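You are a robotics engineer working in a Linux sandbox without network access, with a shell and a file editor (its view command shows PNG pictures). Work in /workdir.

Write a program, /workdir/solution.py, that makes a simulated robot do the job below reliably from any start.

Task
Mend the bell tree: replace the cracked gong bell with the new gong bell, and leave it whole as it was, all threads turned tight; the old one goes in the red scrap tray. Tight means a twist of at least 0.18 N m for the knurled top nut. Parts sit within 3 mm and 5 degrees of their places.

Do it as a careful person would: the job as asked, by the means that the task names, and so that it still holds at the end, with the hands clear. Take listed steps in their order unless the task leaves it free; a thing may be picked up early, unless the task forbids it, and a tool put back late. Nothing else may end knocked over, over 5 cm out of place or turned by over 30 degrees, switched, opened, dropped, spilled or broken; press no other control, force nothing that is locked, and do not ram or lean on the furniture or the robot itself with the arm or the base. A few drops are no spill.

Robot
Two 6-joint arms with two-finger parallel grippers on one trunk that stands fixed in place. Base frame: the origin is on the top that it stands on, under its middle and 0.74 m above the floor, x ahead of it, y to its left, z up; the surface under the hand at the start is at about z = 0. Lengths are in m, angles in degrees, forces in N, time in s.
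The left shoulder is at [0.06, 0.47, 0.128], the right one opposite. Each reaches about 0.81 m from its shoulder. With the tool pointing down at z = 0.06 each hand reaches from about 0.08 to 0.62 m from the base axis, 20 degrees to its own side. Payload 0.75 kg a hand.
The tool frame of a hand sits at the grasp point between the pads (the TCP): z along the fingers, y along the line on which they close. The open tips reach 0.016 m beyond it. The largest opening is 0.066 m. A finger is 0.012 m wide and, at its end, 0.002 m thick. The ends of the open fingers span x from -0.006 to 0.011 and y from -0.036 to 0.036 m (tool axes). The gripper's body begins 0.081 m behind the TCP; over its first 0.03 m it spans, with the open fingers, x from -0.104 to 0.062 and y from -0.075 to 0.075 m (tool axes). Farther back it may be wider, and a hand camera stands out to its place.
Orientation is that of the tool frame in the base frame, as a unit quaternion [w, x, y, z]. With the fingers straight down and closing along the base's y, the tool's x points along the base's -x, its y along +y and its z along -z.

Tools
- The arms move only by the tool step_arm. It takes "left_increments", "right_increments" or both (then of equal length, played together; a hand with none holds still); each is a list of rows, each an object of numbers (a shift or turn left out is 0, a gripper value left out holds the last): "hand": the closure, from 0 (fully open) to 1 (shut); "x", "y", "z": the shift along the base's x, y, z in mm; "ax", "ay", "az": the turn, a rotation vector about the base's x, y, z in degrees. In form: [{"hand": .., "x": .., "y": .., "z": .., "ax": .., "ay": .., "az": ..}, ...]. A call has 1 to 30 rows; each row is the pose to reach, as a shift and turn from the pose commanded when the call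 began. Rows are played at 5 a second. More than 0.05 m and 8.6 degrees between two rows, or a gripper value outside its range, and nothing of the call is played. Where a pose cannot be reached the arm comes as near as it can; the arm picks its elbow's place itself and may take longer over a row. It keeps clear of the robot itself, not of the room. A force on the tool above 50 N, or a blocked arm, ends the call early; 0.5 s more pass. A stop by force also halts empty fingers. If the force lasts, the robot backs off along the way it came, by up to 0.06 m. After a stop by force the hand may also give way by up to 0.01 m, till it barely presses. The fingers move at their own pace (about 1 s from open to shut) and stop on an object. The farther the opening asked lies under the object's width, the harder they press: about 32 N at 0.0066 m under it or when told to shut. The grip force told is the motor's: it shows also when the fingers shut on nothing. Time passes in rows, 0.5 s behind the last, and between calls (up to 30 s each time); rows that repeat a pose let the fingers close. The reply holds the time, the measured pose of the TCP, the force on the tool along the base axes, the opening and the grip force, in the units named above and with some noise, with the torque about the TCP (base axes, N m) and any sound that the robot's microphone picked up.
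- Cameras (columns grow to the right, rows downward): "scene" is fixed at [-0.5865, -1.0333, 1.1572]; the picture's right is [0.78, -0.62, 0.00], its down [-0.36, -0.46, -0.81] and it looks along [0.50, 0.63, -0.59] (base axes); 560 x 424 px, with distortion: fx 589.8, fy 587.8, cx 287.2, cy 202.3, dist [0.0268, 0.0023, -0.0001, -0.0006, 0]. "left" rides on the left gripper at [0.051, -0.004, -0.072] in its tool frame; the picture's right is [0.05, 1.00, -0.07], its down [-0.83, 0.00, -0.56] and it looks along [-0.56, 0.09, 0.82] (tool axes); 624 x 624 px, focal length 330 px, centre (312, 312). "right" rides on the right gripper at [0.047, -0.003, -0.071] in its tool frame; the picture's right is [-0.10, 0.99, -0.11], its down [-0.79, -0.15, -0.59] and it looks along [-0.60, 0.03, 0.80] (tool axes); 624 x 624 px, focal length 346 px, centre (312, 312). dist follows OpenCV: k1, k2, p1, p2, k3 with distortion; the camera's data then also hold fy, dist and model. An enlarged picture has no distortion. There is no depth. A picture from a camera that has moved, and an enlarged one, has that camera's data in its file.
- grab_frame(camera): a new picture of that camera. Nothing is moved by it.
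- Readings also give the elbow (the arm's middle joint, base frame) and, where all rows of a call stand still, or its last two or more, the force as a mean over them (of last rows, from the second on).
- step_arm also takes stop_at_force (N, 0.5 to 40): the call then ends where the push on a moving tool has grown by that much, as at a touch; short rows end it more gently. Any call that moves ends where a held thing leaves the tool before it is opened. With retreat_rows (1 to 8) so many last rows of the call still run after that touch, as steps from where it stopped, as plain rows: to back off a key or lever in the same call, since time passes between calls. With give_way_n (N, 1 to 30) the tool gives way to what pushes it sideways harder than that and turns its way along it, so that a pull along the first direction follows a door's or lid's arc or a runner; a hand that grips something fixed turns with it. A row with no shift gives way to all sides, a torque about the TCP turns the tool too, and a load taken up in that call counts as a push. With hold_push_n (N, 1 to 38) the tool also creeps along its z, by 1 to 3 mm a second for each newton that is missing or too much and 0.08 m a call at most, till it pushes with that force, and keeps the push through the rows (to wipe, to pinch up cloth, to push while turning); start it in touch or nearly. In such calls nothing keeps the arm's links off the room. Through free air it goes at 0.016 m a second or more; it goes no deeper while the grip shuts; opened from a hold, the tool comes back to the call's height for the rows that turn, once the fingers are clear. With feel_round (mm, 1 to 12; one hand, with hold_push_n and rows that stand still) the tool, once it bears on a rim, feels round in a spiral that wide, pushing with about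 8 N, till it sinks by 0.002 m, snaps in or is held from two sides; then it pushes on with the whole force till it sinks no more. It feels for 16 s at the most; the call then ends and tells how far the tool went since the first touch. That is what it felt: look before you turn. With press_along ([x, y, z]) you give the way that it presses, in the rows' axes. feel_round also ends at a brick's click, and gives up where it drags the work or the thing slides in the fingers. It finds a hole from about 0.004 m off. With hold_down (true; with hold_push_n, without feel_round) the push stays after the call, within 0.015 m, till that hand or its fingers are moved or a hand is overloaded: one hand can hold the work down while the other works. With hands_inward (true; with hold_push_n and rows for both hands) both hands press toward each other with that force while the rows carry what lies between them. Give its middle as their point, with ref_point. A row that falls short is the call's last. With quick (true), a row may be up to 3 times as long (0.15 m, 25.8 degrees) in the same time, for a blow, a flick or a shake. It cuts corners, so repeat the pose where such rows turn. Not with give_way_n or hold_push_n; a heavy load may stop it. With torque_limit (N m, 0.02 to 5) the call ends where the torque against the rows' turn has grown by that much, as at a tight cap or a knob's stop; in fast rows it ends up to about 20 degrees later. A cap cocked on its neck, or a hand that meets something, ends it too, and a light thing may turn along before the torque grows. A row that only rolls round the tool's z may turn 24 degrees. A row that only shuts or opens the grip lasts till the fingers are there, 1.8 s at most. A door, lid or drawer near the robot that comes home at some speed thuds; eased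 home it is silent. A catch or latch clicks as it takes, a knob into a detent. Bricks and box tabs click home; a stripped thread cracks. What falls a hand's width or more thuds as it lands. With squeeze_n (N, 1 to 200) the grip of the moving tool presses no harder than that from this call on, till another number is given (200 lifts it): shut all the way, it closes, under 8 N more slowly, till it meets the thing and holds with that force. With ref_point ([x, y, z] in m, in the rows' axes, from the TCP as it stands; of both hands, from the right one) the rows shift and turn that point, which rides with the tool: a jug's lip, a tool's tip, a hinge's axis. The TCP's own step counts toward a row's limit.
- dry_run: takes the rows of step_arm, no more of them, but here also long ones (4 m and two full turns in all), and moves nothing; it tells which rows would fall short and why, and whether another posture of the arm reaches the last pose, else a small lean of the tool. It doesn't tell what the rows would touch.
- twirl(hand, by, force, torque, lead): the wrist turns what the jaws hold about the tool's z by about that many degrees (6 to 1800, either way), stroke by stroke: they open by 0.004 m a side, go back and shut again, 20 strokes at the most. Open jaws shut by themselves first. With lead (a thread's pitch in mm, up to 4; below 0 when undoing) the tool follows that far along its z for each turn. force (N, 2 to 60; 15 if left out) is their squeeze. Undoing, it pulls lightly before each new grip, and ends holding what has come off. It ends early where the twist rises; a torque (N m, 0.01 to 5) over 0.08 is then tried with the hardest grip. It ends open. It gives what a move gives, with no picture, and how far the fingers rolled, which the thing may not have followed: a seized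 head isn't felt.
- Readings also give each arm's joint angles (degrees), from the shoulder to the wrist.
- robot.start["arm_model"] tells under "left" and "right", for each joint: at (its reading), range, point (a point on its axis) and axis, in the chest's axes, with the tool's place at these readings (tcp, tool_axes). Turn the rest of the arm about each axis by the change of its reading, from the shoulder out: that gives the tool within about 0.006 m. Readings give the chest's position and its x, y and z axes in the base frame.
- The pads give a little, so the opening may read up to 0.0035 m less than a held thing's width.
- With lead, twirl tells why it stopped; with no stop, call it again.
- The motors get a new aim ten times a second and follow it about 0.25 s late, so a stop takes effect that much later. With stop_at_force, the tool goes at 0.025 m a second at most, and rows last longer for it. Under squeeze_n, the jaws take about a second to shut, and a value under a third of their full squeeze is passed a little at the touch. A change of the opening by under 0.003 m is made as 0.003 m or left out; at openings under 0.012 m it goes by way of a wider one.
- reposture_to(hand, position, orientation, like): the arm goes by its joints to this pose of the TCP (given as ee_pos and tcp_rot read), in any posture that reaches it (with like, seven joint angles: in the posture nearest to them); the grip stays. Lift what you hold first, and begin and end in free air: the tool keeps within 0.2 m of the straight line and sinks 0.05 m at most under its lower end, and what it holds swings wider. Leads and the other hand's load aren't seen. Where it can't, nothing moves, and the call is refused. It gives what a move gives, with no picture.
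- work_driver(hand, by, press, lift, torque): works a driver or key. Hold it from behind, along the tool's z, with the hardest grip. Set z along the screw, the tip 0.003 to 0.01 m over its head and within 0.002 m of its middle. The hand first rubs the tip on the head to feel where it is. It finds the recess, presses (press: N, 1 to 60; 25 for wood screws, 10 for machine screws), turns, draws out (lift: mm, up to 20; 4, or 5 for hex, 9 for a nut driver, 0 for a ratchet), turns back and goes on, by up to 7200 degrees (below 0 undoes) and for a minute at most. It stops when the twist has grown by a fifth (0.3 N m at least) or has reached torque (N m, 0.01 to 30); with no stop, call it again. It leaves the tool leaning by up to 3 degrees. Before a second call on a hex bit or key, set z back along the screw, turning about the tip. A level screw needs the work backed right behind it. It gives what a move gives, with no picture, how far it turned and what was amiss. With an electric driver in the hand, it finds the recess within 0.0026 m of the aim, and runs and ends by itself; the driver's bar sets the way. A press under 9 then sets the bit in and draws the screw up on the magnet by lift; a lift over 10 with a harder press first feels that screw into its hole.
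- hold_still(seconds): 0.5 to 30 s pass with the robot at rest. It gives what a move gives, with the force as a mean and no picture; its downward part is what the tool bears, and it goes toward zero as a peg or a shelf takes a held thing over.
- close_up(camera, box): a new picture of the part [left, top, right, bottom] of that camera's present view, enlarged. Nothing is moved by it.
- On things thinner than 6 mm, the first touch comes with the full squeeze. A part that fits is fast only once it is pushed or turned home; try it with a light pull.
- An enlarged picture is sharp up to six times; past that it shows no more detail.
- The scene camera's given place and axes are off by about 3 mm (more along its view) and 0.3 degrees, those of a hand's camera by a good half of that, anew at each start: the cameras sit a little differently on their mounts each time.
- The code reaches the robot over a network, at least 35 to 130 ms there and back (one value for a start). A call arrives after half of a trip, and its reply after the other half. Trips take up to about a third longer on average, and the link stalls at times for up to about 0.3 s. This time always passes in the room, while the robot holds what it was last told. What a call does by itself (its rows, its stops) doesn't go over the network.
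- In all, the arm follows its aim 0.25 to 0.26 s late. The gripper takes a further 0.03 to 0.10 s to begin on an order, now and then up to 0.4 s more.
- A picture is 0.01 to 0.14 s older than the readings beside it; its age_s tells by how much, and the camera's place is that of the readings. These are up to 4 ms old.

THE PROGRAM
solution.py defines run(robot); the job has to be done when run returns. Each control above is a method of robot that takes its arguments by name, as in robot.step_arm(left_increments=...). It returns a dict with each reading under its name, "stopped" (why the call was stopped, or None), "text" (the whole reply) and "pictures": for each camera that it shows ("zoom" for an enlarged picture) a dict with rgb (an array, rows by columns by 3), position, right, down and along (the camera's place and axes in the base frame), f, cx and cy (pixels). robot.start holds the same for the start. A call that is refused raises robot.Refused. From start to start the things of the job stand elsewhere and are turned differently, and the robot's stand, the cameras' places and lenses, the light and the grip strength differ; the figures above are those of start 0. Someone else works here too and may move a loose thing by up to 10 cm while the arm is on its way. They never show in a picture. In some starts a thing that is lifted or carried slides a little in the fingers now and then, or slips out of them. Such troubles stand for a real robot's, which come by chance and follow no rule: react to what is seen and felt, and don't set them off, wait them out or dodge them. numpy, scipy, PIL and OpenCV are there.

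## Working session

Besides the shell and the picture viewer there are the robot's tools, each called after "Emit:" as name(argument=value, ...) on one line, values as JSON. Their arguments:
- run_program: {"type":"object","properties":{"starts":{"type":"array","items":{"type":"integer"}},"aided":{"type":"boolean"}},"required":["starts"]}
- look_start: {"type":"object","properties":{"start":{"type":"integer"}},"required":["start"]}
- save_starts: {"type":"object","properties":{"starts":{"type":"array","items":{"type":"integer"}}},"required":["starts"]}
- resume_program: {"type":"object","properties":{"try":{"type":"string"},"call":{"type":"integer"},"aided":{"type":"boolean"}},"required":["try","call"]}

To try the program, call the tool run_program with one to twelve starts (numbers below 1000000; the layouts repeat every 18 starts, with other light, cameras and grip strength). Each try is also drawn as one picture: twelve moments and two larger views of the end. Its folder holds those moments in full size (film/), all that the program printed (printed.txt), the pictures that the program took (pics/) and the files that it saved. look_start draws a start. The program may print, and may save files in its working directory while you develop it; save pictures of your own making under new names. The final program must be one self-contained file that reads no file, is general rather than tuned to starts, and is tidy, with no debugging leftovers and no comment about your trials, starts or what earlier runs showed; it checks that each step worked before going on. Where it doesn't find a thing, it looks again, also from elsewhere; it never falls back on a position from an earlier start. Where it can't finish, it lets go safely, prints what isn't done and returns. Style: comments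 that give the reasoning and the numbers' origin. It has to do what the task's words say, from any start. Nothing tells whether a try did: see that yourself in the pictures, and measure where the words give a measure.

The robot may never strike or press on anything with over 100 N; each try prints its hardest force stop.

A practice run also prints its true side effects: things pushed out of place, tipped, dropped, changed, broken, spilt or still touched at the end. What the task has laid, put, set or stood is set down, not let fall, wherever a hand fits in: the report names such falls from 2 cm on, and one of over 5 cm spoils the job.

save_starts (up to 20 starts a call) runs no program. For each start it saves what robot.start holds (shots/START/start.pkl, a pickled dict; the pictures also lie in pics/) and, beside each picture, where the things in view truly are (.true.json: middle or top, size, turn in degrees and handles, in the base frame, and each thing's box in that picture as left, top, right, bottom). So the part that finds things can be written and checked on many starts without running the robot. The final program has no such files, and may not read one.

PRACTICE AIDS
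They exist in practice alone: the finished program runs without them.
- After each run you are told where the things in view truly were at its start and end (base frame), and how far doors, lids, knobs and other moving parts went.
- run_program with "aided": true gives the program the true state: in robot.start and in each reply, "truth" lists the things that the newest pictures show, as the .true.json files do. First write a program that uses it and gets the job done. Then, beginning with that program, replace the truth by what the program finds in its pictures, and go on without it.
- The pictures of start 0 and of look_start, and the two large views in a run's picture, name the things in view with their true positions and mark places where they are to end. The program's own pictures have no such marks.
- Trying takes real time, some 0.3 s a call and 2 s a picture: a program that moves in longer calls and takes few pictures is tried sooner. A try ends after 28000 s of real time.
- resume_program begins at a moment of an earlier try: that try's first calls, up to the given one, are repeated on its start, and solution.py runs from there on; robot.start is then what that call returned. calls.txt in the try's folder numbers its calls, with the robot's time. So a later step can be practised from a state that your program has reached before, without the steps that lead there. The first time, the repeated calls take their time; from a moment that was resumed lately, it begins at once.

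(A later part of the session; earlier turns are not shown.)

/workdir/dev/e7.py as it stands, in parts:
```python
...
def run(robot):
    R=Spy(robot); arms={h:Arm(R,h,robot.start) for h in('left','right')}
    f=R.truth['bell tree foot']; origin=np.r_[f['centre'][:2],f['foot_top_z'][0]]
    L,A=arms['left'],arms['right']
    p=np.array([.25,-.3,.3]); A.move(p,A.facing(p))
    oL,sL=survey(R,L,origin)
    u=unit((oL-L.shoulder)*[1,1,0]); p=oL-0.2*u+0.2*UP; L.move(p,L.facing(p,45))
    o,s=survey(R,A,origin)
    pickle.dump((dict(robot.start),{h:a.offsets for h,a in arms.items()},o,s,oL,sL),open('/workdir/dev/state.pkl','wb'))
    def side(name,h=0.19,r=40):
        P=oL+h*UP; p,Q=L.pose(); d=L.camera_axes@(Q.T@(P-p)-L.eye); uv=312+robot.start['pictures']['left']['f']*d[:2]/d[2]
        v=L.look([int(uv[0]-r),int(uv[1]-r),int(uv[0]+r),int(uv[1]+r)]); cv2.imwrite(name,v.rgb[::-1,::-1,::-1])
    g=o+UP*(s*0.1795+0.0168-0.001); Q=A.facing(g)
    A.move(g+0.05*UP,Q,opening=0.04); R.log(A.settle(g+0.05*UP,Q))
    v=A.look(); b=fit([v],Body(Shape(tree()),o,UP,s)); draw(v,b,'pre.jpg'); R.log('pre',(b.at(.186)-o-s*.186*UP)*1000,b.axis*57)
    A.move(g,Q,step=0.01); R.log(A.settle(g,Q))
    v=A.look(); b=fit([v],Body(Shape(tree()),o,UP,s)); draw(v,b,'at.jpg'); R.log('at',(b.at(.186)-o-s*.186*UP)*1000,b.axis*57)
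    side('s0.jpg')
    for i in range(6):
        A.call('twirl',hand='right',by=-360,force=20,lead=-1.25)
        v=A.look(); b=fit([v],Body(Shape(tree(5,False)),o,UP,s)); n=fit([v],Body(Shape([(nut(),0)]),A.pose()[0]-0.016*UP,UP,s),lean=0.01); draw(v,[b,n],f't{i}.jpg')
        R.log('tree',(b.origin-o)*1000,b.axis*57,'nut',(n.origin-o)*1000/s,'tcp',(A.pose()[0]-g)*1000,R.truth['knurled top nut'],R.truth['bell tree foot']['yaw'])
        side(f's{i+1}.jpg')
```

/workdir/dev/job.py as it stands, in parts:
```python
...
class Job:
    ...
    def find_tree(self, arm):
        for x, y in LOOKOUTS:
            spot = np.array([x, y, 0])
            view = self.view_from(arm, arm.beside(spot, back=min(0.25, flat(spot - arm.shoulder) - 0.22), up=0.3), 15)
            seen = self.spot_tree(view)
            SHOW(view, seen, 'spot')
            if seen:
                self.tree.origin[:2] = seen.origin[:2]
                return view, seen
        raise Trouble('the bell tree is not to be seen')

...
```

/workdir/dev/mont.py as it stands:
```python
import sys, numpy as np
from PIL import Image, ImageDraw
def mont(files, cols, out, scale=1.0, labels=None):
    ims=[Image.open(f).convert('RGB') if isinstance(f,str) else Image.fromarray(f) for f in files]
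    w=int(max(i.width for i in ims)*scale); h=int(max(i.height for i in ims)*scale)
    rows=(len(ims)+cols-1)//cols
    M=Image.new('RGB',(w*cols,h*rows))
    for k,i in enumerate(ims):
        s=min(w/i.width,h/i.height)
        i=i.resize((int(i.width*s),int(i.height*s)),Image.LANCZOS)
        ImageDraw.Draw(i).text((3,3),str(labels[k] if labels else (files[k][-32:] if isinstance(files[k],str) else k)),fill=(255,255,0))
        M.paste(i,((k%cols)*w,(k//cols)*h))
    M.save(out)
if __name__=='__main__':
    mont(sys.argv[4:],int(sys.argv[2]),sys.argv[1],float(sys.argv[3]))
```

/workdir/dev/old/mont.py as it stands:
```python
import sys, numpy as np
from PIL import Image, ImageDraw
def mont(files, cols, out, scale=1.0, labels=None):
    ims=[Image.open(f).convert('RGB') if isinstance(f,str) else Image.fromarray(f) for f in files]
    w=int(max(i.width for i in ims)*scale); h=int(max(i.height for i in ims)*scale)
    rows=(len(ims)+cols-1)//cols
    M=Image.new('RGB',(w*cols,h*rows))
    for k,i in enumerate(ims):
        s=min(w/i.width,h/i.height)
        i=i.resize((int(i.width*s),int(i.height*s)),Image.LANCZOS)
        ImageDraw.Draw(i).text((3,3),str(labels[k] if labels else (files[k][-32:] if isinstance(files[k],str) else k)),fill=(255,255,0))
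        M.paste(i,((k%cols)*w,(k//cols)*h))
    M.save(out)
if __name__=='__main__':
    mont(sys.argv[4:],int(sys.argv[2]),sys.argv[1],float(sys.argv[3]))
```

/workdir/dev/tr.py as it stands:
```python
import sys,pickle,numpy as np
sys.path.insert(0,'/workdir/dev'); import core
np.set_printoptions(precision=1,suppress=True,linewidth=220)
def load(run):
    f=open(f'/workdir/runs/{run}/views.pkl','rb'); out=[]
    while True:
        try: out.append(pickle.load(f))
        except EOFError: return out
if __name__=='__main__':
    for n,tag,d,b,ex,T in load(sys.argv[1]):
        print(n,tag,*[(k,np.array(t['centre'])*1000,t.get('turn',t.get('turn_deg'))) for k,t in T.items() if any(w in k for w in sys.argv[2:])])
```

View /tmp/m.png

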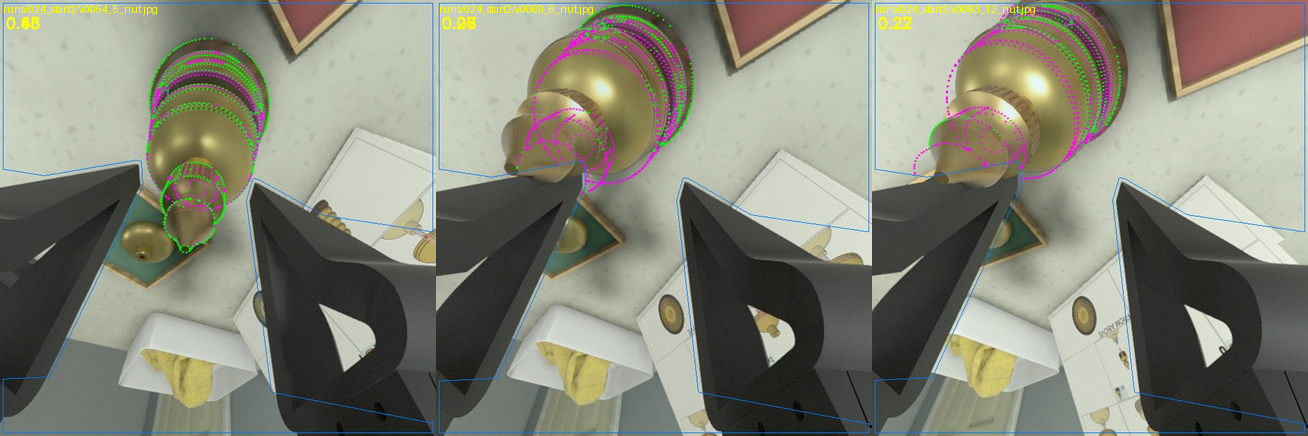

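```bash
cd /workdir; sed -i "s/t.get('turn',t.get('turn_deg'))/t.get('yaw'),t.get('tilt')/" dev/tr.py; for s in 2 3 6; do echo S$s; python3 dev/tr.py 024_start$s foot nut | sed 's/array//g; s/bell tree //; s/knurled top //' | head -32; done
```

```text
S2
4 spot ('foot', ([274.,   7.,  86.]), -89.0, 0) ('nut', ([274.,   7., 192.]), -89.0, 0)
27 spot ('foot', ([274.,   7.,  86.]), -89.0, 0) ('nut', ([274.,   7., 192.]), -89.0, 0)
49 part ('foot', ([274.,   7.,  86.]), -89.0, 0) ('nut', ([274.,   7., 192.]), -89.0, 0)
52 nut ('foot', ([274.,   7.,  86.]), -89.0, 0) ('nut', ([274.,   7., 192.]), -89.0, 0)
54 nut ('foot', ([274.,   7.,  86.]), -89.0, 0) ('nut', ([274.,   7., 192.]), -89.0, 0)
69 nut ('foot', ([249.,  12.,  88.]), -115.0, 2) ('nut', ([246.,  14., 193.]), -153.0, 2)
76 spot ('foot', ([252.,  11.,  86.]), -116.0, 0) ('nut', ([252.,  11., 191.]), -153.0, 0)
78 tree ('foot', ([252.,  11.,  86.]), -116.0, 0) ('nut', ([252.,  11., 191.]), -153.0, 0)
78 sits ('foot', ([252.,  11.,  86.]), -116.0, 0) ('nut', ([252.,  11., 191.]), -153.0, 0)
80 nut ('foot', ([252.,  11.,  86.]), -116.0, 0) ('nut', ([252.,  11., 191.]), -153.0, 0)
82 nut ('foot', ([252.,  11.,  86.]), -116.0, 0) ('nut', ([252.,  11., 191.]), -153.0, 0)
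93 nut ('foot', ([230.,  15.,  87.]), -138.0, 1) ('nut', ([229.,  16., 192.]), 175.0, 1)
100 spot ('foot', ([231.,  15.,  86.]), -138.0, 0) ('nut', ([231.,  15., 191.]), 174.0, 0)
102 tree ('foot', ([231.,  15.,  86.]), -138.0, 0) ('nut', ([231.,  15., 191.]), 174.0, 0)
102 sits ('foot', ([231.,  15.,  86.]), -138.0, 0) ('nut', ([231.,  15., 191.]), 174.0, 0)
104 nut ('foot', ([231.,  15.,  86.]), -138.0, 0) ('nut', ([231.,  15., 191.]), 174.0, 0)
106 nut ('foot', ([231.,  15.,  86.]), -138.0, 0) ('nut', ([231.,  15., 191.]), 174.0, 0)
120 nut ('foot', ([236.,  16.,  86.]), -158.0, 0) ('nut', ([236.,  16., 191.]), 151.0, 0)
136 spot ('foot', ([236.,  15.,  86.]), -157.0, 0) ('nut', ([236.,  15., 191.]), 154.0, 0)
138 tree ('foot', ([236.,  15.,  86.]), -157.0, 0) ('nut', ([236.,  15., 191.]), 154.0, 0)
138 sits ('foot', ([236.,  15.,  86.]), -157.0, 0) ('nut', ([236.,  15., 191.]), 154.0, 0)
140 nut ('foot', ([236.,  15.,  86.]), -157.0, 0) ('nut', ([236.,  15., 191.]), 154.0, 0)
142 nut ('foot', ([236.,  15.,  86.]), -157.0, 0) ('nut', ([236.,  15., 191.]), 154.0, 0)
156 nut ('foot', ([217.,  19.,  88.]), -174.0, 2) ('nut', ([214.,  21., 193.]), 136.0, 2)
162 spot ('foot', ([220.,  18.,  86.]), -175.0, 0) ('nut', ([220.,  18., 191.]), 136.0, 0)
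164 tree ('foot', ([220.,  18.,  86.]), -175.0, 0) ('nut', ([220.,  18., 191.]), 136.0, 0)
164 sits ('foot', ([220.,  18.,  86.]), -175.0, 0) ('nut', ([220.,  18., 191.]), 136.0, 0)
166 nut ('foot', ([220.,  18.,  86.]), -175.0, 0) ('nut', ([220.,  18., 191.]), 136.0, 0)
168 nut ('foot', ([220.,  18.,  86.]), -175.0, 0) ('nut', ([220.,  18., 191.]), 136.0, 0)
179 nut ('foot', ([200.,  21.,  86.]), 165.0, 0) ('nut', ([200.,  21., 191.]), 115.0, 0)
185 spot ('foot', ([200.,  21.,  86.]), 165.0, 0) ('nut', ([200.,  21., 191.]), 115.0, 0)
187 tree ('foot', ([200.,  21.,  86.]), 165.0, 0) ('nut', ([200.,  21., 191.]), 115.0, 0)
S3
4 spot ('foot', ([322.,  93.,  92.]), -108.0, 0) ('nut', ([322.,  93., 199.]), -108.0, 0)
27 spot ('foot', ([322.,  93.,  92.]), -108.0, 0) ('nut', ([322.,  93., 199.]), -108.0, 0)
49 part ('foot', ([322.,  93.,  92.]), -108.0, 0) ('nut', ([322.,  93., 199.]), -108.0, 0)
52 nut ('foot', ([322.,  93.,  92.]), -108.0, 0) ('nut', ([322.,  93., 199.]), -108.0, 0)
54 nut ('foot', ([322.,  93.,  92.]), -108.0, 0) ('nut', ([322.,  93., 199.]), -108.0, 0)
66 nut ('foot', ([321.,  81.,  92.]), -146.0, 0) ('nut', ([321.,  81., 199.]), -179.0, 0)
81 spot ('foot', ([342., 121.,  92.]), -129.0, 0) ('nut', ([342., 121., 199.]), -162.0, 0)
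83 spot ('foot', ([342., 121.,  92.]), -129.0, 0) ('nut', ([342., 121., 199.]), -162.0, 0)
85 spot ('foot', ([342., 121.,  92.]), -129.0, 0) ('nut', ([342., 121., 199.]), -162.0, 0)
87 tree ('foot', ([342., 121.,  92.]), -129.0, 0) ('nut', ([342., 121., 199.]), -162.0, 0)
87 sits ('foot', ([342., 121.,  92.]), -129.0, 0) ('nut', ([342., 121., 199.]), -162.0, 0)
89 nut ('foot', ([342., 121.,  92.]), -129.0, 0) ('nut', ([342., 121., 199.]), -162.0, 0)
91 nut ('foot', ([342., 121.,  92.]), -129.0, 0) ('nut', ([342., 121., 199.]), -162.0, 0)
103 nut ('foot', ([341., 122.,  92.]), -55.0, 0) ('nut', ([341., 122., 199.]), -90.0, 0)
114 nut ('foot', ([342., 125.,  92.]), 15.0, 0) ('nut', ([342., 125., 199.]), -20.0, 0)
127 nut ('foot', ([343., 127.,  92.]), 89.0, 0) ('nut', ([343., 127., 199.]), 52.0, 0)
138 nut ('foot', ([347., 128.,  92.]), 164.0, 0) ('nut', ([347., 128., 199.]), 126.0, 0)
152 nut ('foot', ([349., 130.,  92.]), -124.0, 0) ('nut', ([349., 130., 199.]), -162.0, 0)
167 nut ('foot', ([350., 130.,  92.]), -51.0, 0) ('nut', ([350., 130., 199.]), -89.0, 0)
180 nut ('foot', ([354., 132.,  92.]), 22.0, 0) ('nut', ([354., 132., 199.]), -17.0, 0)
192 nut ('foot', ([357., 134.,  92.]), 96.0, 0) ('nut', ([357., 134., 199.]), 56.0, 0)
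203 nut ('foot', ([359., 136.,  92.]), 171.0, 0) ('nut', ([359., 136., 199.]), 130.0, 0)
216 nut ('foot', ([363., 140.,  92.]), -118.0, 0) ('nut', ([363., 140., 199.]), -159.0, 0)
225 nut ('foot', ([365., 141.,  92.]), -45.0, 0) ('nut', ([365., 141., 199.]), -87.0, 0)
229 nut ('foot', ([365., 141.,  92.]), -45.0, 0) ('nut', ([365., 141., 199.]), -87.0, 0)
241 nut ('foot', ([368., 144.,  92.]), 27.0, 0) ('nut', ([368., 144., 199.]), -15.0, 0)
253 nut ('foot', ([371., 147.,  92.]), 100.0, 0) ('nut', ([371., 147., 199.]), 57.0, 0)
267 nut ('foot', ([374., 149.,  92.]), 174.0, 0) ('nut', ([374., 149., 199.]), 130.0, 0)
279 nut ('foot', ([373., 153.,  92.]), -113.0, 0) ('nut', ([373., 153., 199.]), -157.0, 0)
291 nut ('foot', ([376., 154.,  92.]), -39.0, 0) ('nut', ([376., 154., 199.]), -84.0, 0)
S6
4 spot ('foot', ([256., -55.,  92.]), -81.0, 0) ('nut', ([256., -55., 196.]), -81.0, 0)
27 spot ('foot', ([256., -55.,  92.]), -81.0, 0) ('nut', ([256., -55., 196.]), -81.0, 0)
49 part ('foot', ([256., -55.,  92.]), -81.0, 0) ('nut', ([256., -55., 196.]), -81.0, 0)
51 nut ('foot', ([256., -55.,  92.]), -81.0, 0) ('nut', ([256., -55., 196.]), -81.0, 0)
53 nut ('foot', ([256., -55.,  92.]), -81.0, 0) ('nut', ([256., -55., 196.]), -81.0, 0)
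68 nut ('foot', ([256., -55.,  92.]), -81.0, 0) ('nut', ([256., -55., 197.]), -134.0, 0)
80 nut ('foot', ([252., -56.,  92.]), -77.0, 0) ('nut', ([252., -56., 198.]), -179.0, 0)
93 nut ('foot', ([246., -56.,  92.]), -71.0, 0) ('nut', ([246., -56., 199.]), 131.0, 0)
102 nut ('foot', ([246., -56.,  93.]), -70.0, 0) ('nut', ([247., -55., 200.]), 76.0, 0)
106 nut ('foot', ([246., -56.,  92.]), -70.0, 0) ('nut', ([246., -56., 200.]), 76.0, 0)
118 nut ('foot', ([246., -56.,  92.]), -70.0, 0) ('nut', ([246., -56., 201.]), 27.0, 0)
128 nut ('foot', ([243., -57.,  92.]), -68.0, 0) ('nut', ([243., -57., 202.]), -32.0, 0)
132 nut ('foot', ([243., -57.,  92.]), -68.0, 0) ('nut', ([243., -57., 202.]), -32.0, 0)
142 nut ('foot', ([243., -57.,  92.]), -67.0, 0) ('nut', ([243., -57., 203.]), -82.0, 0)
146 nut ('foot', ([243., -57.,  92.]), -67.0, 0) ('nut', ([243., -57., 203.]), -82.0, 0)
156 nut ('foot', ([243., -57.,  92.]), -67.0, 0) ('nut', ([248., -59., 217.]), -140.0, 1)
163 spot ('foot', ([243., -57.,  92.]), -67.0, 0) ('nut', ([347., -54.,   8.]), 179.0, 106)
165 tree ('foot', ([243., -57.,  92.]), -67.0, 0) ('nut', ([347., -54.,   8.]), 179.0, 106)
165 sits ('foot', ([243., -57.,  92.]), -67.0, 0) ('nut', ([347., -54.,   8.]), 179.0, 106)
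167 part ('foot', ([243., -57.,  92.]), -67.0, 0) ('nut', ([347., -54.,   8.]), 179.0, 106)
169 part ('foot', ([243., -57.,  92.]), -67.0, 0) ('nut', ([347., -54.,   8.]), 179.0, 106)
171 part ('foot', ([243., -57.,  92.]), -67.0, 0) ('nut', ([347., -54.,   8.]), 179.0, 106)
189 held ('foot', ([230., -56.,  92.]), -65.0, 0) ('nut', ([349., -45.,  54.]), -136.0, 107)
192 held ('foot', ([230., -56.,  92.]), -65.0, 0) ('nut', ([ -12., -273.,   49.]), -94.0, 106)
200 part ('foot', ([230., -56.,  92.]), -65.0, 0) ('nut', ([ -13., -270.,    8.]), -107.0, 106)
206 spot ('foot', ([230., -56.,  92.]), -65.0, 0) ('nut', ([ -13., -270.,    8.]), -107.0, 106)
208 tree ('foot', ([230., -56.,  92.]), -65.0, 0) ('nut', ([ -13., -270.,    8.]), -107.0, 106)
208 sits ('foot', ([230., -56.,  92.]), -65.0, 0) ('nut', ([ -13., -270.,    8.]), -107.0, 106)
210 part ('foot', ([230., -56.,  92.]), -65.0, 0) ('nut', ([ -13., -270.,    8.]), -107.0, 106)
212 part ('foot', ([230., -56.,  92.]), -65.0, 0) ('nut', ([ -13., -270.,    8.]), -107.0, 106)
214 part ('foot', ([230., -56.,  92.]), -65.0, 0) ('nut', ([ -13., -270.,    8.]), -107.0, 106)
227 spot ('foot', ([230., -56.,  92.]), -65.0, 0) ('nut', ([  40., -321.,    8.]), 50.0, 106)
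```

```bash
cd /workdir; grep -v '> stop' runs/024_start3/log.txt | awk '/=== step 2/,0' | cut -c1-200 | head -48
```

```text
=== step 2 after call 49
#50 step_ r (11, [-18.5, -192.2, 17.0])  t 98.5 p [ 250.3 -433.8  305.6] F [3.7, 0.7, 3.5] T [-0.03, -0.19, -0.05] w 66.0 0.1 r 1.6 
#51 step_ l (20, [23.9, -305.3, -88.0])  t 103.1 p [289.4 144.3 207.5] F [4.58, -6.41, 2.77] T [0.14, 0.19, -0.02] w 50.0 0.0 r -1.1 
nut 0.51 0.69 height 179.42 [322.15  91.1  177.44]
#53 step_ l (9, [35.1, -55.2, -14.4])  t 106.1 p [322.4  89.6 194.7] F [-5.7, 8.3, -3.57] T [-0.17, -0.21, -0.01] w 50.0 0.1 r -1.2 
nut 0.46 0.59 height 179.06 [321.77  91.16 177.29]
#55 step_ l (12, [0.3, 2.3, 3.9])  t 109.9 p [323.5  91.3 196.6] F [-4.5, 4.8, -3.7] T [-0.12, -0.08, -0.03] w 50.0 0.1 r 80.3 
#56 step_ l (12, [-0.2, 0.1, -0.0])  t 113.0 p [322.4  90.8 196.8] F [-0.6, 0.62, -0.39] T [0.0, 0.08, 0.0] w 50.0 0.0 r 154.9 
#57 step_ l (4, [-0.7, 4.8, 0.2])  t 114.4 p [321.8  92.2 191.1] F [6.82, -10.59, 3.05] T [0.14, 0.22, 0.02] w 50.0 0.0 r 154.9 
#58 step_ l (3, [1.2, 0.4, -3.8])  t 115.5 p [323.3  93.5 190.8] F [5.06, -7.77, 1.64] T [0.07, -0.05, 0.0] w 50.0 0.1 r 154.9 
settle (2, array([-0.54,  0.18,  0.18]))
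#59 step_ l (5, [0.7, -2.0, 2.2])  t 117.1 p [323.   93.4 190.8] F [1.8, -2.39, 0.09] T [0.12, 0.26, 0.03] w 24.8 32.4 r 155.0 
#60 step_ l (3, [0, 0, 0])  t 118.2 p [323.   93.4 190.8] F [1.64, -2.58, 0.03] T [0.11, 0.21, 0.03] w 24.8 33.0 r 155.0 
width top nut 24.799999999999997 26.12151536932849
#61 step_ l (23, [-1.3, 0.4, -8.0])  t 123.4 p [324.1  96.9 189.4] F [-1.3, 2.1, 5.3] T [-0.1, -0.28, 0.1] w 24.0 33.3 r -6.3 
#62 step_ l (22, [-0.2, 0.2, -0.0])  t 126.0 p [330.8 101.4 189.3] F [-2.7, 3.6, -3.3] T [-0.19, -0.07, 0.02] w 0.0 25.7 r -65.9 stopped in row 9 (left hand): the held thing left the tool; the command
#63 step_ l (3, [-1.0, 0.3, -0.1])  t 127.2 p [330.9 101.4 189.3] F [0.93, -1.41, 0.59] T [-0.11, -0.03, -0.04] w 0.0 25.8 r -65.8 
#64 step_ l (5, [-0.0, 0.0, 0.0])  t 129.3 p [330.8 101.3 187.8] F [4.56, -5.93, 3.06] T [0.13, 0.18, -0.02] w 45.2 0.1 r -65.7 
#65 step_ l (3, [0, 0, 0])  t 130.5 p [330.8 101.3 187.8] F [4.77, -6.32, 3.2] T [0.15, 0.21, 0.0] w 45.2 0.1 r -65.7 
nut 0.3 0.64 height 177.5 [320.38  78.08 176.94]
#67 step_ l (17, [1.1, -0.2, 1.4])  t 135.1 p [317.3  91.6 187.9] F [-0.1, -8.7, 1.9] T [0.21, 0.08, -0.13] w 45.6 1.6 r 51.1 
#68 step_ l (16, [-0.2, 0.1, -0.0])  t 138.9 p [327.5  96.9 187.9] F [2.43, -5.03, 0.21] T [-0.08, -0.17, -0.18] w 45.6 1.0 r 154.1 
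#69 step_ l (6, [-7.3, -21.0, -2.3])  t 140.8 p [322.8  83.2 189.4] F [-5.83, 8.79, -4.2] T [-0.15, -0.19, -0.01] w 45.2 0.0 r 156.7 
#70 step_ l (4, [-1.7, -2.3, 13.8])  t 142.1 p [322.   79.  193.9] F [0.24, -0.04, -3.15] T [0.21, 0.09, -0.02] w 45.2 0.0 r 155.5 
#71 step_ l (3, [-0.4, 4.7, -7.7])  t 143.3 p [320.8  80.9 190.1] F [6.45, -9.39, 2.26] T [0.07, -0.07, 0.01] w 45.2 0.0 r 155.6 
#72 step_ l (3, [1.1, -2.7, -4.0])  t 144.4 p [321.3  80.7 190.1] F [2.96, -5.07, 2.19] T [0.14, 0.21, -0.02] w 45.2 0.0 r 155.6 
settle (4, array([ 0.11, -0.12,  0.53]))
#73 step_ l (5, [-0.4, 0.6, -0.0])  t 146.0 p [321.4  80.5 189.8] F [2.42, -3.54, 1.34] T [-0.16, 0.02, 0.0] w 0.0 23.5 r 155.6 
#74 step_ l (3, [0, 0, 0])  t 147.2 p [321.4  80.5 189.8] F [2.29, -3.74, 1.06] T [-0.15, 0.0, -0.02] w 0.0 23.4 r 155.6 
width top nut 0.0 26.12151536932849
MISSED the fingers missed the top nut
#75 step_ l (5, [-0.5, -1.9, 1.9])  t 148.7 p [321.   80.2 189.8] F [-2.53, 3.82, -2.42] T [-0.05, -0.14, 0.01] w 50.4 0.0 r 155.6 
#76 step_ l (3, [0, 0, 0])  t 149.9 p [321.   80.2 189.8] F [-3.57, 5.13, -3.61] T [-0.02, -0.13, 0.03] w 50.4 0.1 r 155.6 
#77 step_ l (12, [-0.6, 1.1, 0.3])  t 152.9 p [321.1  80.2 189.8] F [1.2, -1.0, 0.6] T [0.08, 0.14, 0.0] w 50.4 0.0 r 74.2 
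#78 step_ l (12, [-0.0, -0.2, 0.0])  t 155.8 p [315.3  76.8 191.5] F [-5.61, 4.85, -3.37] T [-0.15, -0.17, 0.04] w 50.0 0.0 r 0.0 
#79 step_ l (20, [-61.1, 369.3, 106.6])  t 160.4 p [262.7 448.7 305.3] F [5.5, -0.2, 3.4] T [-0.03, -0.24, 0.04] w 50.4 0.1 r -1.9 
#80 step_ l (14, [-83.8, -224.8, -1.7])  t 163.8 p [176.1 226.8 299. ] F [-1.78, 4.12, -3.99] T [0.18, 0.16, 0.02] w 50.4 0.2 r -1.2 
#82 step_ l (12, [25.7, -187.9, 0.6])  t 169.7 p [202.4  36.3 300.8] F [-2.17, 6.9, -4.82] T [0.08, -0.07, 0.05] w 50.4 0.2 r -0.8 
#84 step_ l (17, [-1.8, 269.6, -2.6])  t 176.6 p [201.7 305.  301.5] F [2.5, -3.08, 3.79] T [-0.05, -0.14, 0.03] w 50.4 0.1 r -2.1 
#86 step_ l (11, [99.7, -133.3, -37.0])  t 181.5 p [300.8 173.3 260.8] F [-4.36, 5.36, -4.83] T [-0.13, -0.19, 0.02] w 50.4 0.1 r -1.3 
tree 0.45 1.0 [342.38 119.42 187.42] [-0.    0.02]
sits top nut 0.62 [ 0.62 -0.67  0.71] [-0.1  -0.14]
#88 step_ l (7, [4.8, -3.6, -58.8])  t 184.1 p [302.6 171.4 205.3] F [1.53, -1.82, 3.47] T [0.11, 0.22, 0.04] w 50.4 0.1 r -1.0 
nut 0.52 0.65 height 179.05 [342.68 118.75 177.11]
#90 step_ l (8, [43.0, -51.9, -3.5])  t 186.9 p [345.3 117.7 197.4] F [-6.36, 7.54, -3.92] T [-0.16, -0.12, 0.02] w 50.4 0.0 r -1.0 
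nut 0.46 0.62 height 178.89 [342.17 119.28 177.49]
#92 step_ l (12, [-1.4, 1.1, 3.7])  t 190.5 p [345.8 118.  197.5] F [-0.8, 2.5, -1.9] T [-0.22, -0.12, -0.03] w 50.4 0.0 r 80.3 
#93 step_ l (12, [-0.2, 0.0, -0.0])  t 193.5 p [345.8 119.4 198.7] F [-2.78, 4.32, -3.45] T [-0.17, -0.09, -0.02] w 50.4 0.0 r 154.8 
```

```bash
cd /workdir; grep -E '^#[0-9]+ step_ l \(2[23]' runs/024_start3/log.txt | grep 'w 2' | cut -c1-170 | head -24; python3 - <<'E'
import pickle,numpy as np
s=pickle.load(open('/workdir/shots/0/start.pkl','rb'))
for h in ('left','right'):
    m=s['arm_model'][h]; print(h,np.round(m['axis'],2).tolist(), np.round(m['tool_axes'],2).tolist(), m['range'])
E
```

```text
#61 step_ l (23, [-1.3, 0.4, -8.0])  t 123.4 p [324.1  96.9 189.4] F [-1.3, 2.1, 5.3] T [-0.1, -0.28, 0.1] w 24.0 33.3 r -6.3 
#98 step_ l (23, [-1.4, -0.9, -8.7])  t 204.1 p [344.3 120.8 189.8] F [1.6, -0.7, 6.3] T [-0.17, -0.16, 0.43] w 24.0 33.4 r -4.2 
#99 step_ l (22, [-0.2, 0.2, -0.0])  t 209.1 p [342.2 122.1 189.7] F [0.5, -1.37, 5.39] T [0.24, 0.09, 0.41] w 24.0 33.3 r -152.4 
#109 step_ l (23, [0.9, -0.0, -5.9])  t 232.8 p [342.  125.6 191.6] F [-3.8, 3.4, 0.9] T [-0.01, -0.05, 0.42] w 24.0 33.0 r -4.8 
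#110 step_ l (22, [-0.2, 0.2, -0.0])  t 237.7 p [343.9 124.5 191.6] F [2.63, -3.04, 5.66] T [0.11, 0.09, 0.4] w 24.0 33.1 r -152.3 
#122 step_ l (23, [0.2, -0.1, -6.5])  t 263.8 p [344.2 126.2 191.2] F [-2.8, 3.1, 0.6] T [-0.21, -0.18, 0.38] w 24.0 32.5 r -4.8 
#123 step_ l (22, [-0.2, 0.2, -0.0])  t 268.7 p [344.7 126.4 191.2] F [4.0, -4.75, 8.19] T [0.15, 0.2, 0.42] w 24.0 33.1 r -152.2 
#133 step_ l (23, [-0.1, -0.6, -1.4])  t 292.5 p [345.4 131.1 192.1] F [-6.1, 8.4, -0.4] T [-0.3, -0.09, 0.34] w 24.0 33.3 r -4.8 
#134 step_ l (22, [-0.2, 0.2, -0.0])  t 297.4 p [346.8 128.6 191.9] F [5.17, -5.93, 5.19] T [0.1, 0.17, 0.45] w 24.0 33.1 r -151.8 
#147 step_ l (23, [-0.5, -0.5, -1.8])  t 324.6 p [348.8 131.2 192.1] F [-3.6, 4.7, -0.4] T [0.03, 0.07, 0.3] w 24.0 33.1 r -5.5 
#148 step_ l (22, [-0.2, 0.2, -0.0])  t 329.6 p [349.9 129.6 192.3] F [5.78, -6.49, 4.1] T [-0.17, -0.15, 0.38] w 24.0 33.0 r -152.0 
#162 step_ l (23, [-1.0, -0.7, -6.6])  t 358.4 p [350.1 129.  190.8] F [2.6, -4.8, 5.2] T [0.13, 0.04, 0.43] w 24.0 33.1 r -4.8 
#163 step_ l (22, [-0.2, 0.2, -0.0])  t 363.4 p [349.2 130.2 190.8] F [-2.28, 2.33, 1.42] T [-0.22, -0.08, 0.42] w 24.0 32.8 r -152.4 
#175 step_ l (23, [0.7, 0.3, 4.2])  t 389.6 p [352.6 135.2 191.8] F [-6.5, 7.2, -8.1] T [-0.13, -0.16, 0.3] w 24.0 32.9 r -5.4 
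#176 step_ l (22, [-0.2, 0.2, -0.0])  t 394.6 p [353.7 132.3 191.7] F [7.08, -9.02, 3.95] T [0.17, 0.07, 0.4] w 24.0 32.7 r -152.3 
#187 step_ l (23, [-0.9, -1.0, -7.9])  t 419.9 p [355.7 136.  192.6] F [-5.7, 8.2, 0.3] T [-0.21, -0.21, 0.39] w 24.0 33.3 r -5.5 
#188 step_ l (22, [-0.2, 0.2, -0.0])  t 424.9 p [357.9 134.  192.6] F [5.21, -5.71, 6.42] T [0.07, 0.03, 0.44] w 24.0 33.3 r -152.1 
#198 step_ l (23, [0.7, -0.9, -3.8])  t 449.0 p [358.9 138.2 192.1] F [-5.8, 6.0, -0.1] T [-0.03, 0.05, 0.38] w 24.0 32.7 r -5.1 
#199 step_ l (22, [-0.3, 0.1, -0.0])  t 454.0 p [360.5 135.2 191.6] F [5.02, -5.78, 5.52] T [0.1, 0.05, 0.46] w 24.0 33.1 r -152.0 
#211 step_ l (23, [1.2, 0.5, -6.3])  t 480.5 p [361.3 140.2 190.2] F [-4.3, 5.7, -0.1] T [-0.13, -0.13, 0.41] w 24.0 32.7 r -5.4 
#212 step_ l (22, [-0.3, 0.1, -0.0])  t 485.4 p [362.3 140.  190.2] F [3.45, -3.75, 5.93] T [0.05, 0.03, 0.41] w 24.0 32.9 r -151.8 
#222 step_ l (23, [0.8, -0.1, -5.2])  t 509.6 p [364.8 142.8 195.5] F [-6.4, 6.4, 0.6] T [-0.14, -0.22, 0.36] w 24.0 33.2 r -5.0 
#223 step_ l (22, [-0.3, 0.1, -0.0])  t 514.6 p [366.4 140.9 195.3] F [6.01, -6.32, 8.41] T [0.11, 0.2, 0.46] w 24.0 32.9 r -151.9 
#236 step_ l (23, [0.7, -0.4, -3.6])  t 542.4 p [365.7 144.3 192. ] F [-6.6, 7.5, 0.7] T [-0.11, -0.16, 0.35] w 24.0 33.0 r -5.1 
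left [[0.0, 0.0, -1.0], [0.0, 1.0, 0.0], [0.0, 0.0, 0.0], [0.0, 1.0, 0.0], [-0.95, 0.0, -0.31], [0.0, 1.0, 0.0], [0.02, -0.0, 1.0]] [[-1.0, 0.0, 0.01], [0.0, 1.0, 0.0], [-0.01, 0.0, -1.0]] [[-175.0, 175.0], [-104.0, 70.0], [0.0, 0.0], [2.0, 178.0], [-175.0, 175.0], [-105.0, 126.0], [-175.0, 175.0]]
right [[0.0, 0.0, 1.0], [-0.76, 0.65, 0.0], [0.0, 0.0, 0.0], [-0.76, 0.65, 0.0], [0.62, 0.72, 0.32], [-0.76, 0.65, 0.0], [-0.01, -0.01, -1.0]] [[-1.0, -0.0, 0.01], [-0.0, 1.0, -0.01], [-0.01, -0.01, -1.0]] [[-175.0, 175.0], [-104.0, 70.0], [0.0, 0.0], [2.0, 178.0], [-175.0, 175.0], [-105.0, 126.0], [-175.0, 175.0]]
```

```bash
cd /workdir; grep -v '> stop' runs/024_start6/log.txt | awk '/^#96 /,/^#164 /' | cut -c1-170 | grep -E -B1 -A1 'pull|nut |MISS|thud' | head -70;  grep -v '> stops' runs/024_start8/log.txt | grep -B6 -A8 -m1 'stopped' | cut -c1-260
```

```text
#98 step_ r (3, [0, 0, 0])  t 225.2 p [249.6 -64.1 196.2] F [4.79, 9.37, 5.26] T [-0.28, -0.05, 0.04] w 23.7 33.4 r 154.8 
width top nut 23.7 25.163610007480685
#99 step_ r (23, [1.8, -0.3, -3.5])  t 230.4 p [249.4 -62.7 197.2] F [0.6, 6.2, 0.8] T [-0.02, -0.03, -0.03] w 23.3 32.5 r -7.5 
--
#101 step_ r (7, [-1.1, 3.9, 26.6])  t 237.5 p [248.7 -62.2 197.4] F [2.32, 4.67, -9.86] T [-0.39, 0.16, -0.04] w 22.9 32.9 r -155.2 
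nut 0.44 0.69 height 183.38 [257.82 -57.4  178.51]
pull 0.2837446107787356
#103 step_ r (3, [0.3, -2.0, -15.2])  t 239.5 p [248.8 -62.2 197.4] F [0.85, 2.82, -5.95] T [0.05, 0.07, 0.01] w 22.9 33.1 r -155.2 
--
#105 step_ r (3, [0, 0, 0])  t 243.1 p [248.6 -62.7 197.5] F [-0.24, 0.17, 0.43] T [-0.26, 0.03, 0.0] w 45.1 0.1 r -155.2 
nut 0.47 0.69 height 182.89 [257.58 -58.62 178.56]
#107 step_ r (23, [-0.9, -0.7, 2.0])  t 249.2 p [248.  -64.7 210.7] F [-2.9, -5.5, -2.5] T [0.19, -0.16, 0.01] w 45.1 0.0 r 6.9 
--
#112 step_ r (3, [0, 0, 0])  t 259.6 p [249.1 -63.6 198.1] F [0.91, 0.96, 0.31] T [-0.15, 0.05, -0.03] w 24.1 32.8 r 154.9 
width top nut 24.099999999999998 25.163610007480685
#113 step_ r (23, [0.9, -1.7, -4.9])  t 264.8 p [249.4 -61.9 198.5] F [0.4, 4.7, 3.5] T [0.22, 0.04, -0.01] w 24.1 33.3 r -6.8 
--
#117 step_ r (3, [0, 0, 0])  t 274.8 p [248.9 -63.6 200.3] F [-1.38, -2.31, -4.54] T [0.19, -0.2, -0.01] w 44.8 0.1 r -154.9 
nut 0.47 0.68 height 183.87 [257.5  -58.82 179.33]
#119 step_ r (23, [-0.6, -0.2, -4.0])  t 280.8 p [247.9 -63.9 200.2] F [-3.4, -6.3, -4.1] T [0.16, -0.13, -0.01] w 44.8 0.1 r 6.9 
--
#124 step_ r (3, [0, 0, 0])  t 291.2 p [249.2 -64.1 197.9] F [-0.23, -1.47, 0.23] T [0.09, -0.09, 0.0] w 23.7 32.7 r 154.9 
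width top nut 23.7 25.163610007480685
#125 step_ r (23, [1.3, -0.9, -0.7])  t 296.5 p [248.8 -63.8 199.2] F [-1.7, -3.8, -1.3] T [0.37, -0.1, -0.04] w 22.9 33.0 r -7.0 
--
#127 step_ r (7, [-1.0, 1.8, 23.6])  t 303.6 p [246.4 -63.3 199.5] F [-2.93, -6.0, -21.94] T [0.21, 0.0, 0.01] w 22.9 32.9 r -154.7 
nut 0.47 0.75 height 184.69 [254.8  -59.29 180.21]
pull 0.5072933290657944
#129 step_ r (3, [-1.8, -0.6, -19.8])  t 305.6 p [246.4 -63.4 199.5] F [1.85, 3.47, 2.08] T [-0.05, -0.08, 0.01] w 22.9 32.5 r -154.7 
--
#131 step_ r (3, [0, 0, 0])  t 308.7 p [246.9 -62.4 199.5] F [3.24, 7.21, 2.39] T [-0.26, 0.05, -0.01] w 45.1 0.0 r -154.7 
nut 0.47 0.72 height 184.83 [254.82 -59.3  180.27]
#133 step_ r (23, [0.6, 0.4, -1.1])  t 314.6 p [247.4 -62.8 199.5] F [0.2, 2.1, -0.1] T [-0.03, -0.1, 0.04] w 45.1 0.0 r 7.3 
--
#138 step_ r (3, [0, 0, 0])  t 325.2 p [246.5 -64.1 198.3] F [1.1, 2.3, 0.17] T [0.06, -0.09, 0.01] w 24.1 33.1 r 155.0 
width top nut 24.099999999999998 25.163610007480685
#139 step_ r (23, [0.5, -0.1, -5.0])  t 330.5 p [246.8 -63.1 198.6] F [2.5, 7.6, 6.6] T [-0.12, 0.16, -0.04] w 24.1 33.1 r -7.2 
--
#141 step_ r (7, [0.8, 2.7, 25.5])  t 337.6 p [245.9 -63.8 199.2] F [-2.1, -4.08, -18.54] T [0.23, 0.0, -0.01] w 24.1 32.8 r -154.9 
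nut 0.47 0.71 height 185.93 [254.76 -59.3  181.37]
pull 0.0895619521273372
#143 step_ r (3, [-1.6, -0.3, -17.6])  t 339.6 p [245.9 -63.8 199.1] F [2.84, 6.53, 1.37] T [-0.32, 0.06, -0.02] w 24.1 33.0 r -154.9 
--
#145 step_ r (3, [0, 0, 0])  t 343.8 p [245.9 -64.  199.2] F [-2.58, -4.98, -3.37] T [0.22, -0.13, 0.03] w 45.1 0.1 r -154.9 
nut 0.47 0.68 height 185.96 [254.83 -59.4  181.49]
#147 step_ r (23, [-1.2, -0.3, 1.4])  t 349.8 p [243.7 -64.6 207.5] F [-5.4, -9.3, -3.2] T [0.18, -0.2, 0.03] w 45.1 0.0 r 7.1 
--
#152 step_ r (3, [0, 0, 0])  t 360.2 p [246.7 -65.1 199.7] F [-0.79, -1.65, 0.11] T [-0.06, -0.09, 0.01] w 23.7 32.7 r 154.1 
width top nut 23.7 25.163610007480685
#153 step_ r (23, [-0.1, -1.1, -1.5])  t 365.5 p [246.7 -67.1 202.8] F [-2.3, -4.6, -1.8] T [0.26, -0.06, -0.03] w 23.7 32.9 r -7.5 
--
#155 step_ r (7, [2.7, 0.6, 23.6])  t 372.6 p [250.2 -66.4 213.1] F [1.06, 1.9, -3.24] T [-0.1, 0.15, 0.0] w 23.3 32.9 r -154.7 
nut 0.45 0.21 height 193.33 [255.24 -58.81 188.76]
MISSED the top nut is not where it was
#157 step_ r (5, [-0.1, -0.7, -8.1])  t 374.9 p [250.1 -66.2 213.4] F [0.82, 1.57, -0.58] T [0.0, -0.08, 0.01] w 50.3 0.1 r -154.6 
      > heard: thud
#158 step_ r (3, [0, 0, 0])  t 376.2 p [250.1 -66.2 213.4] F [1.13, 1.65, -0.39] T [0.01, -0.14, -0.01] w 50.3 0.1 r -154.6 
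#145 step_ r (13, [-161.1, -174.1, 17.9])  t 321.6 p [  30.7 -257.3  248.1] F [0.3, 4.7, 1.8] T [0.21, -0.04, 0.0] w 24.6 32.8 r -3.3 
#146 step_ r (12, [-31.1, -32.2, -197.7])  t 324.6 p [  -1.1 -293.9   55.3] F [-0.11, 0.34, 2.13] T [-0.17, -0.15, 0.05] w 24.6 32.8 r 0.3 
held 0.79 [-0.35  0.02  0.29] [ 0.23 -0.11 -0.  ] [ 0.66 -0.28 18.18]
#148 step_ r (5, [3.1, 4.2, -29.9])  t 326.6 p [   2.6 -289.6   24.2] F [0.4, -0.4, 2.2] T [-0.08, -0.06, -0.03] w 24.6 32.9 r -0.2 
#149 step_ r (8, [-3.1, -0.5, -10.0])  t 328.8 p [   0.8 -287.6   16. ] F [2.67, -2.66, 14.27] T [-0.13, -0.23, -0.06] w 24.6 32.9 r -0.3 
down 3.0 [ 0.15  2.05 -0.93]
#150 step_ r (5, [-0.1, -2.0, -5.0])  t 330.2 p [   0.8 -287.7   16. ] F [6.02, -9.55, 48.49] T [0.24, -0.11, 0.03] w 24.6 32.5 r 0.0 stopped in row 5 (right hand): the force on the tool passed its limit at 54 N (the readings are from after the stop); the comm
down 6.0 [ 0.12  1.92 -0.81]
#151 step_ r (4, [-3.4, 16.5, 11.6])  t 331.6 p [  -1.4 -276.1   23.5] F [0.24, 0.2, -4.79] T [-0.19, -0.01, -0.02] w 24.6 33.0 r 0.6 
#152 step_ r (5, [0.9, -4.0, -2.8])  t 333.2 p [  -2.  -276.2   24. ] F [-0.68, 0.64, -0.5] T [-0.1, -0.06, 0.04] w 45.6 0.1 r 0.1 
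#153 step_ r (3, [0, 0, 0])  t 334.4 p [  -2.  -276.2   24. ] F [-0.83, 0.5, -0.26] T [-0.1, -0.11, 0.06] w 45.6 0.0 r 0.1 
#154 step_ r (8, [-0.4, 1.3, 63.4])  t 336.6 p [  -1.  -276.4   84.3] F [-0.38, 0.23, -4.18] T [0.15, 0.02, 0.02] w 45.6 0.1 r -0.6 
part top nut (0.62, array([  -2.36, -272.14,   -3.21]))
=== step 3 after call 155
#156 step_ r (12, [63.7, 76.3, 145.5])  t 340.3 p [  59.8 -198.4  231. ] F [-1.2, -5.0, -2.6] T [-0.23, 0.07, -0.02] w 50.5 0.0 r -6.7 
```

```bash
cd /workdir; grep -v '> stops' runs/024_start8/log.txt | awk '/=== step 6/,0' | cut -c1-200 | head -20; ls runs/024_start8/v*part*; python3 dev/mont.py /tmp/m.png 3 0.7 $(ls runs/024_start8/v*part* | tail -2) runs/024_start6/v0156*;  grep -E '^#(100|101|126|127|140|141|154|155) ' runs/024_start6/log.txt | cut -c1-150
```

```text
=== step 6 after call 224
#225 step_ l (15, [-44.3, 230.1, 190.1])  t 463.3 p [254.2 438.8 303.9] F [0.2, -0.9, -3.6] T [-0.14, -0.1, 0.01] w 44.8 0.1 r 3.5 
#226 step_ r (17, [-86.8, 223.6, -141.3])  t 467.3 p [ 169.2 -222.2  165.1] F [-1.78, -4.11, -1.43] T [-0.12, 0.09, -0.03] w 65.9 0.0 r 1.3 
part new bell (0.32, array([ 173.01, -214.63,    5.9 ]))
#228 step_ r (7, [-1.9, -0.1, -61.1])  t 470.4 p [ 167.4 -218.5  108.8] F [0.3, 0.56, 2.91] T [-0.18, 0.13, -0.04] w 65.9 0.0 r 2.2 
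part new bell None
MISSED the new bell is not where it was
#230 step_ r (5, [0.9, 1.6, 4.0])  t 472.9 p [ 167.5 -218.3  108.8] F [1.12, 2.11, 0.74] T [-0.17, 0.13, -0.04] w 49.7 0.1 r 2.3 
#231 step_ r (3, [0, 0, 0])  t 474.1 p [ 167.5 -218.3  108.8] F [1.36, 2.37, 0.93] T [-0.21, 0.14, 0.0] w 49.7 0.1 r 2.3 
#232 step_ r (4, [0.5, 0.5, 0.9])  t 475.5 p [ 167.5 -218.3  108.8] F [-0.76, -2.05, -1.32] T [-0.01, 0.05, 0.0] w 49.7 0.1 r 0.4 
#233 step_ r (17, [89.0, -224.9, 192.9])  t 479.5 p [ 255.7 -439.2  302.6] F [-2.4, 0.9, -5.3] T [0.1, -0.17, 0.05] w 49.7 0.2 r 1.6 
#234 step_ r (15, [-86.6, 213.7, 0.2])  t 483.1 p [ 170.5 -227.6  301.1] F [-1.19, -2.89, -3.39] T [-0.18, 0.21, 0.02] w 49.7 0.0 r 1.8 
#236 step_ r (11, [19.6, 141.9, -33.9])  t 488.1 p [192.9 -86.5 266.1] F [-2.14, -6.87, -4.47] T [0.16, -0.11, -0.03] w 49.7 0.0 r 1.5 
tree 0.27 1.0 [216.13 -21.13 198.26] [-0.    0.01]
Traceback (most recent call last):
  File "/workdir/dev/job.py", line 495, in bring
    self.take(arm, part)
    ~~~~~~~~~^^^^^^^^^^^
  File "/workdir/dev/job.py", line 462, in take
    self.pick_up(arm, part)
runs/024_start8/v0049_3_part.jpg
runs/024_start8/v0155_15_part.jpg
runs/024_start8/v0175_19_part.jpg
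runs/024_start8/v0198_23_part.jpg
runs/024_start8/v0224_27_part.jpg
runs/024_start8/v0227_28_part.jpg
runs/024_start8/v0229_29_part.jpg
#100 step_ r (22, [-0.0, -0.0, 0.0])  t 235.5 p [248.1 -63.5 197.3] F [-0.41, 1.11, 6.95] T [0.38, 0.02, 0.01] w 23.3 33.3 r -154.6 
#101 step_ r (7, [-1.1, 3.9, 26.6])  t 237.5 p [248.7 -62.2 197.4] F [2.32, 4.67, -9.86] T [-0.39, 0.16, -0.04] w 22.9 32.9 r -155.2 
#126 step_ r (22, [-0.0, -0.0, 0.0])  t 301.5 p [246.4 -63.3 199. ] F [1.47, 5.44, 6.91] T [-0.31, 0.1, -0.03] w 22.9 33.3 r -154.6 
#127 step_ r (7, [-1.0, 1.8, 23.6])  t 303.6 p [246.4 -63.3 199.5] F [-2.93, -6.0, -21.94] T [0.21, 0.0, 0.01] w 22.9 32.9 r -154.7 
#140 step_ r (22, [-0.0, -0.0, 0.0])  t 335.5 p [245.9 -63.9 199.1] F [0.24, 0.83, 5.85] T [0.27, -0.08, -0.05] w 24.1 33.1 r -154.5 
#141 step_ r (7, [0.8, 2.7, 25.5])  t 337.6 p [245.9 -63.8 199.2] F [-2.1, -4.08, -18.54] T [0.23, 0.0, -0.01] w 24.1 32.8 r -154.9 
#154 step_ r (22, [-0.0, -0.0, 0.0])  t 370.5 p [251.7 -66.  202.5] F [3.58, 5.12, 6.55] T [-0.05, 0.05, -0.02] w 23.3 33.4 r -154.5 
#155 step_ r (7, [2.7, 0.6, 23.6])  t 372.6 p [250.2 -66.4 213.1] F [1.06, 1.9, -3.24] T [-0.1, 0.15, 0.0] w 23.3 32.9 r -154.7 
```

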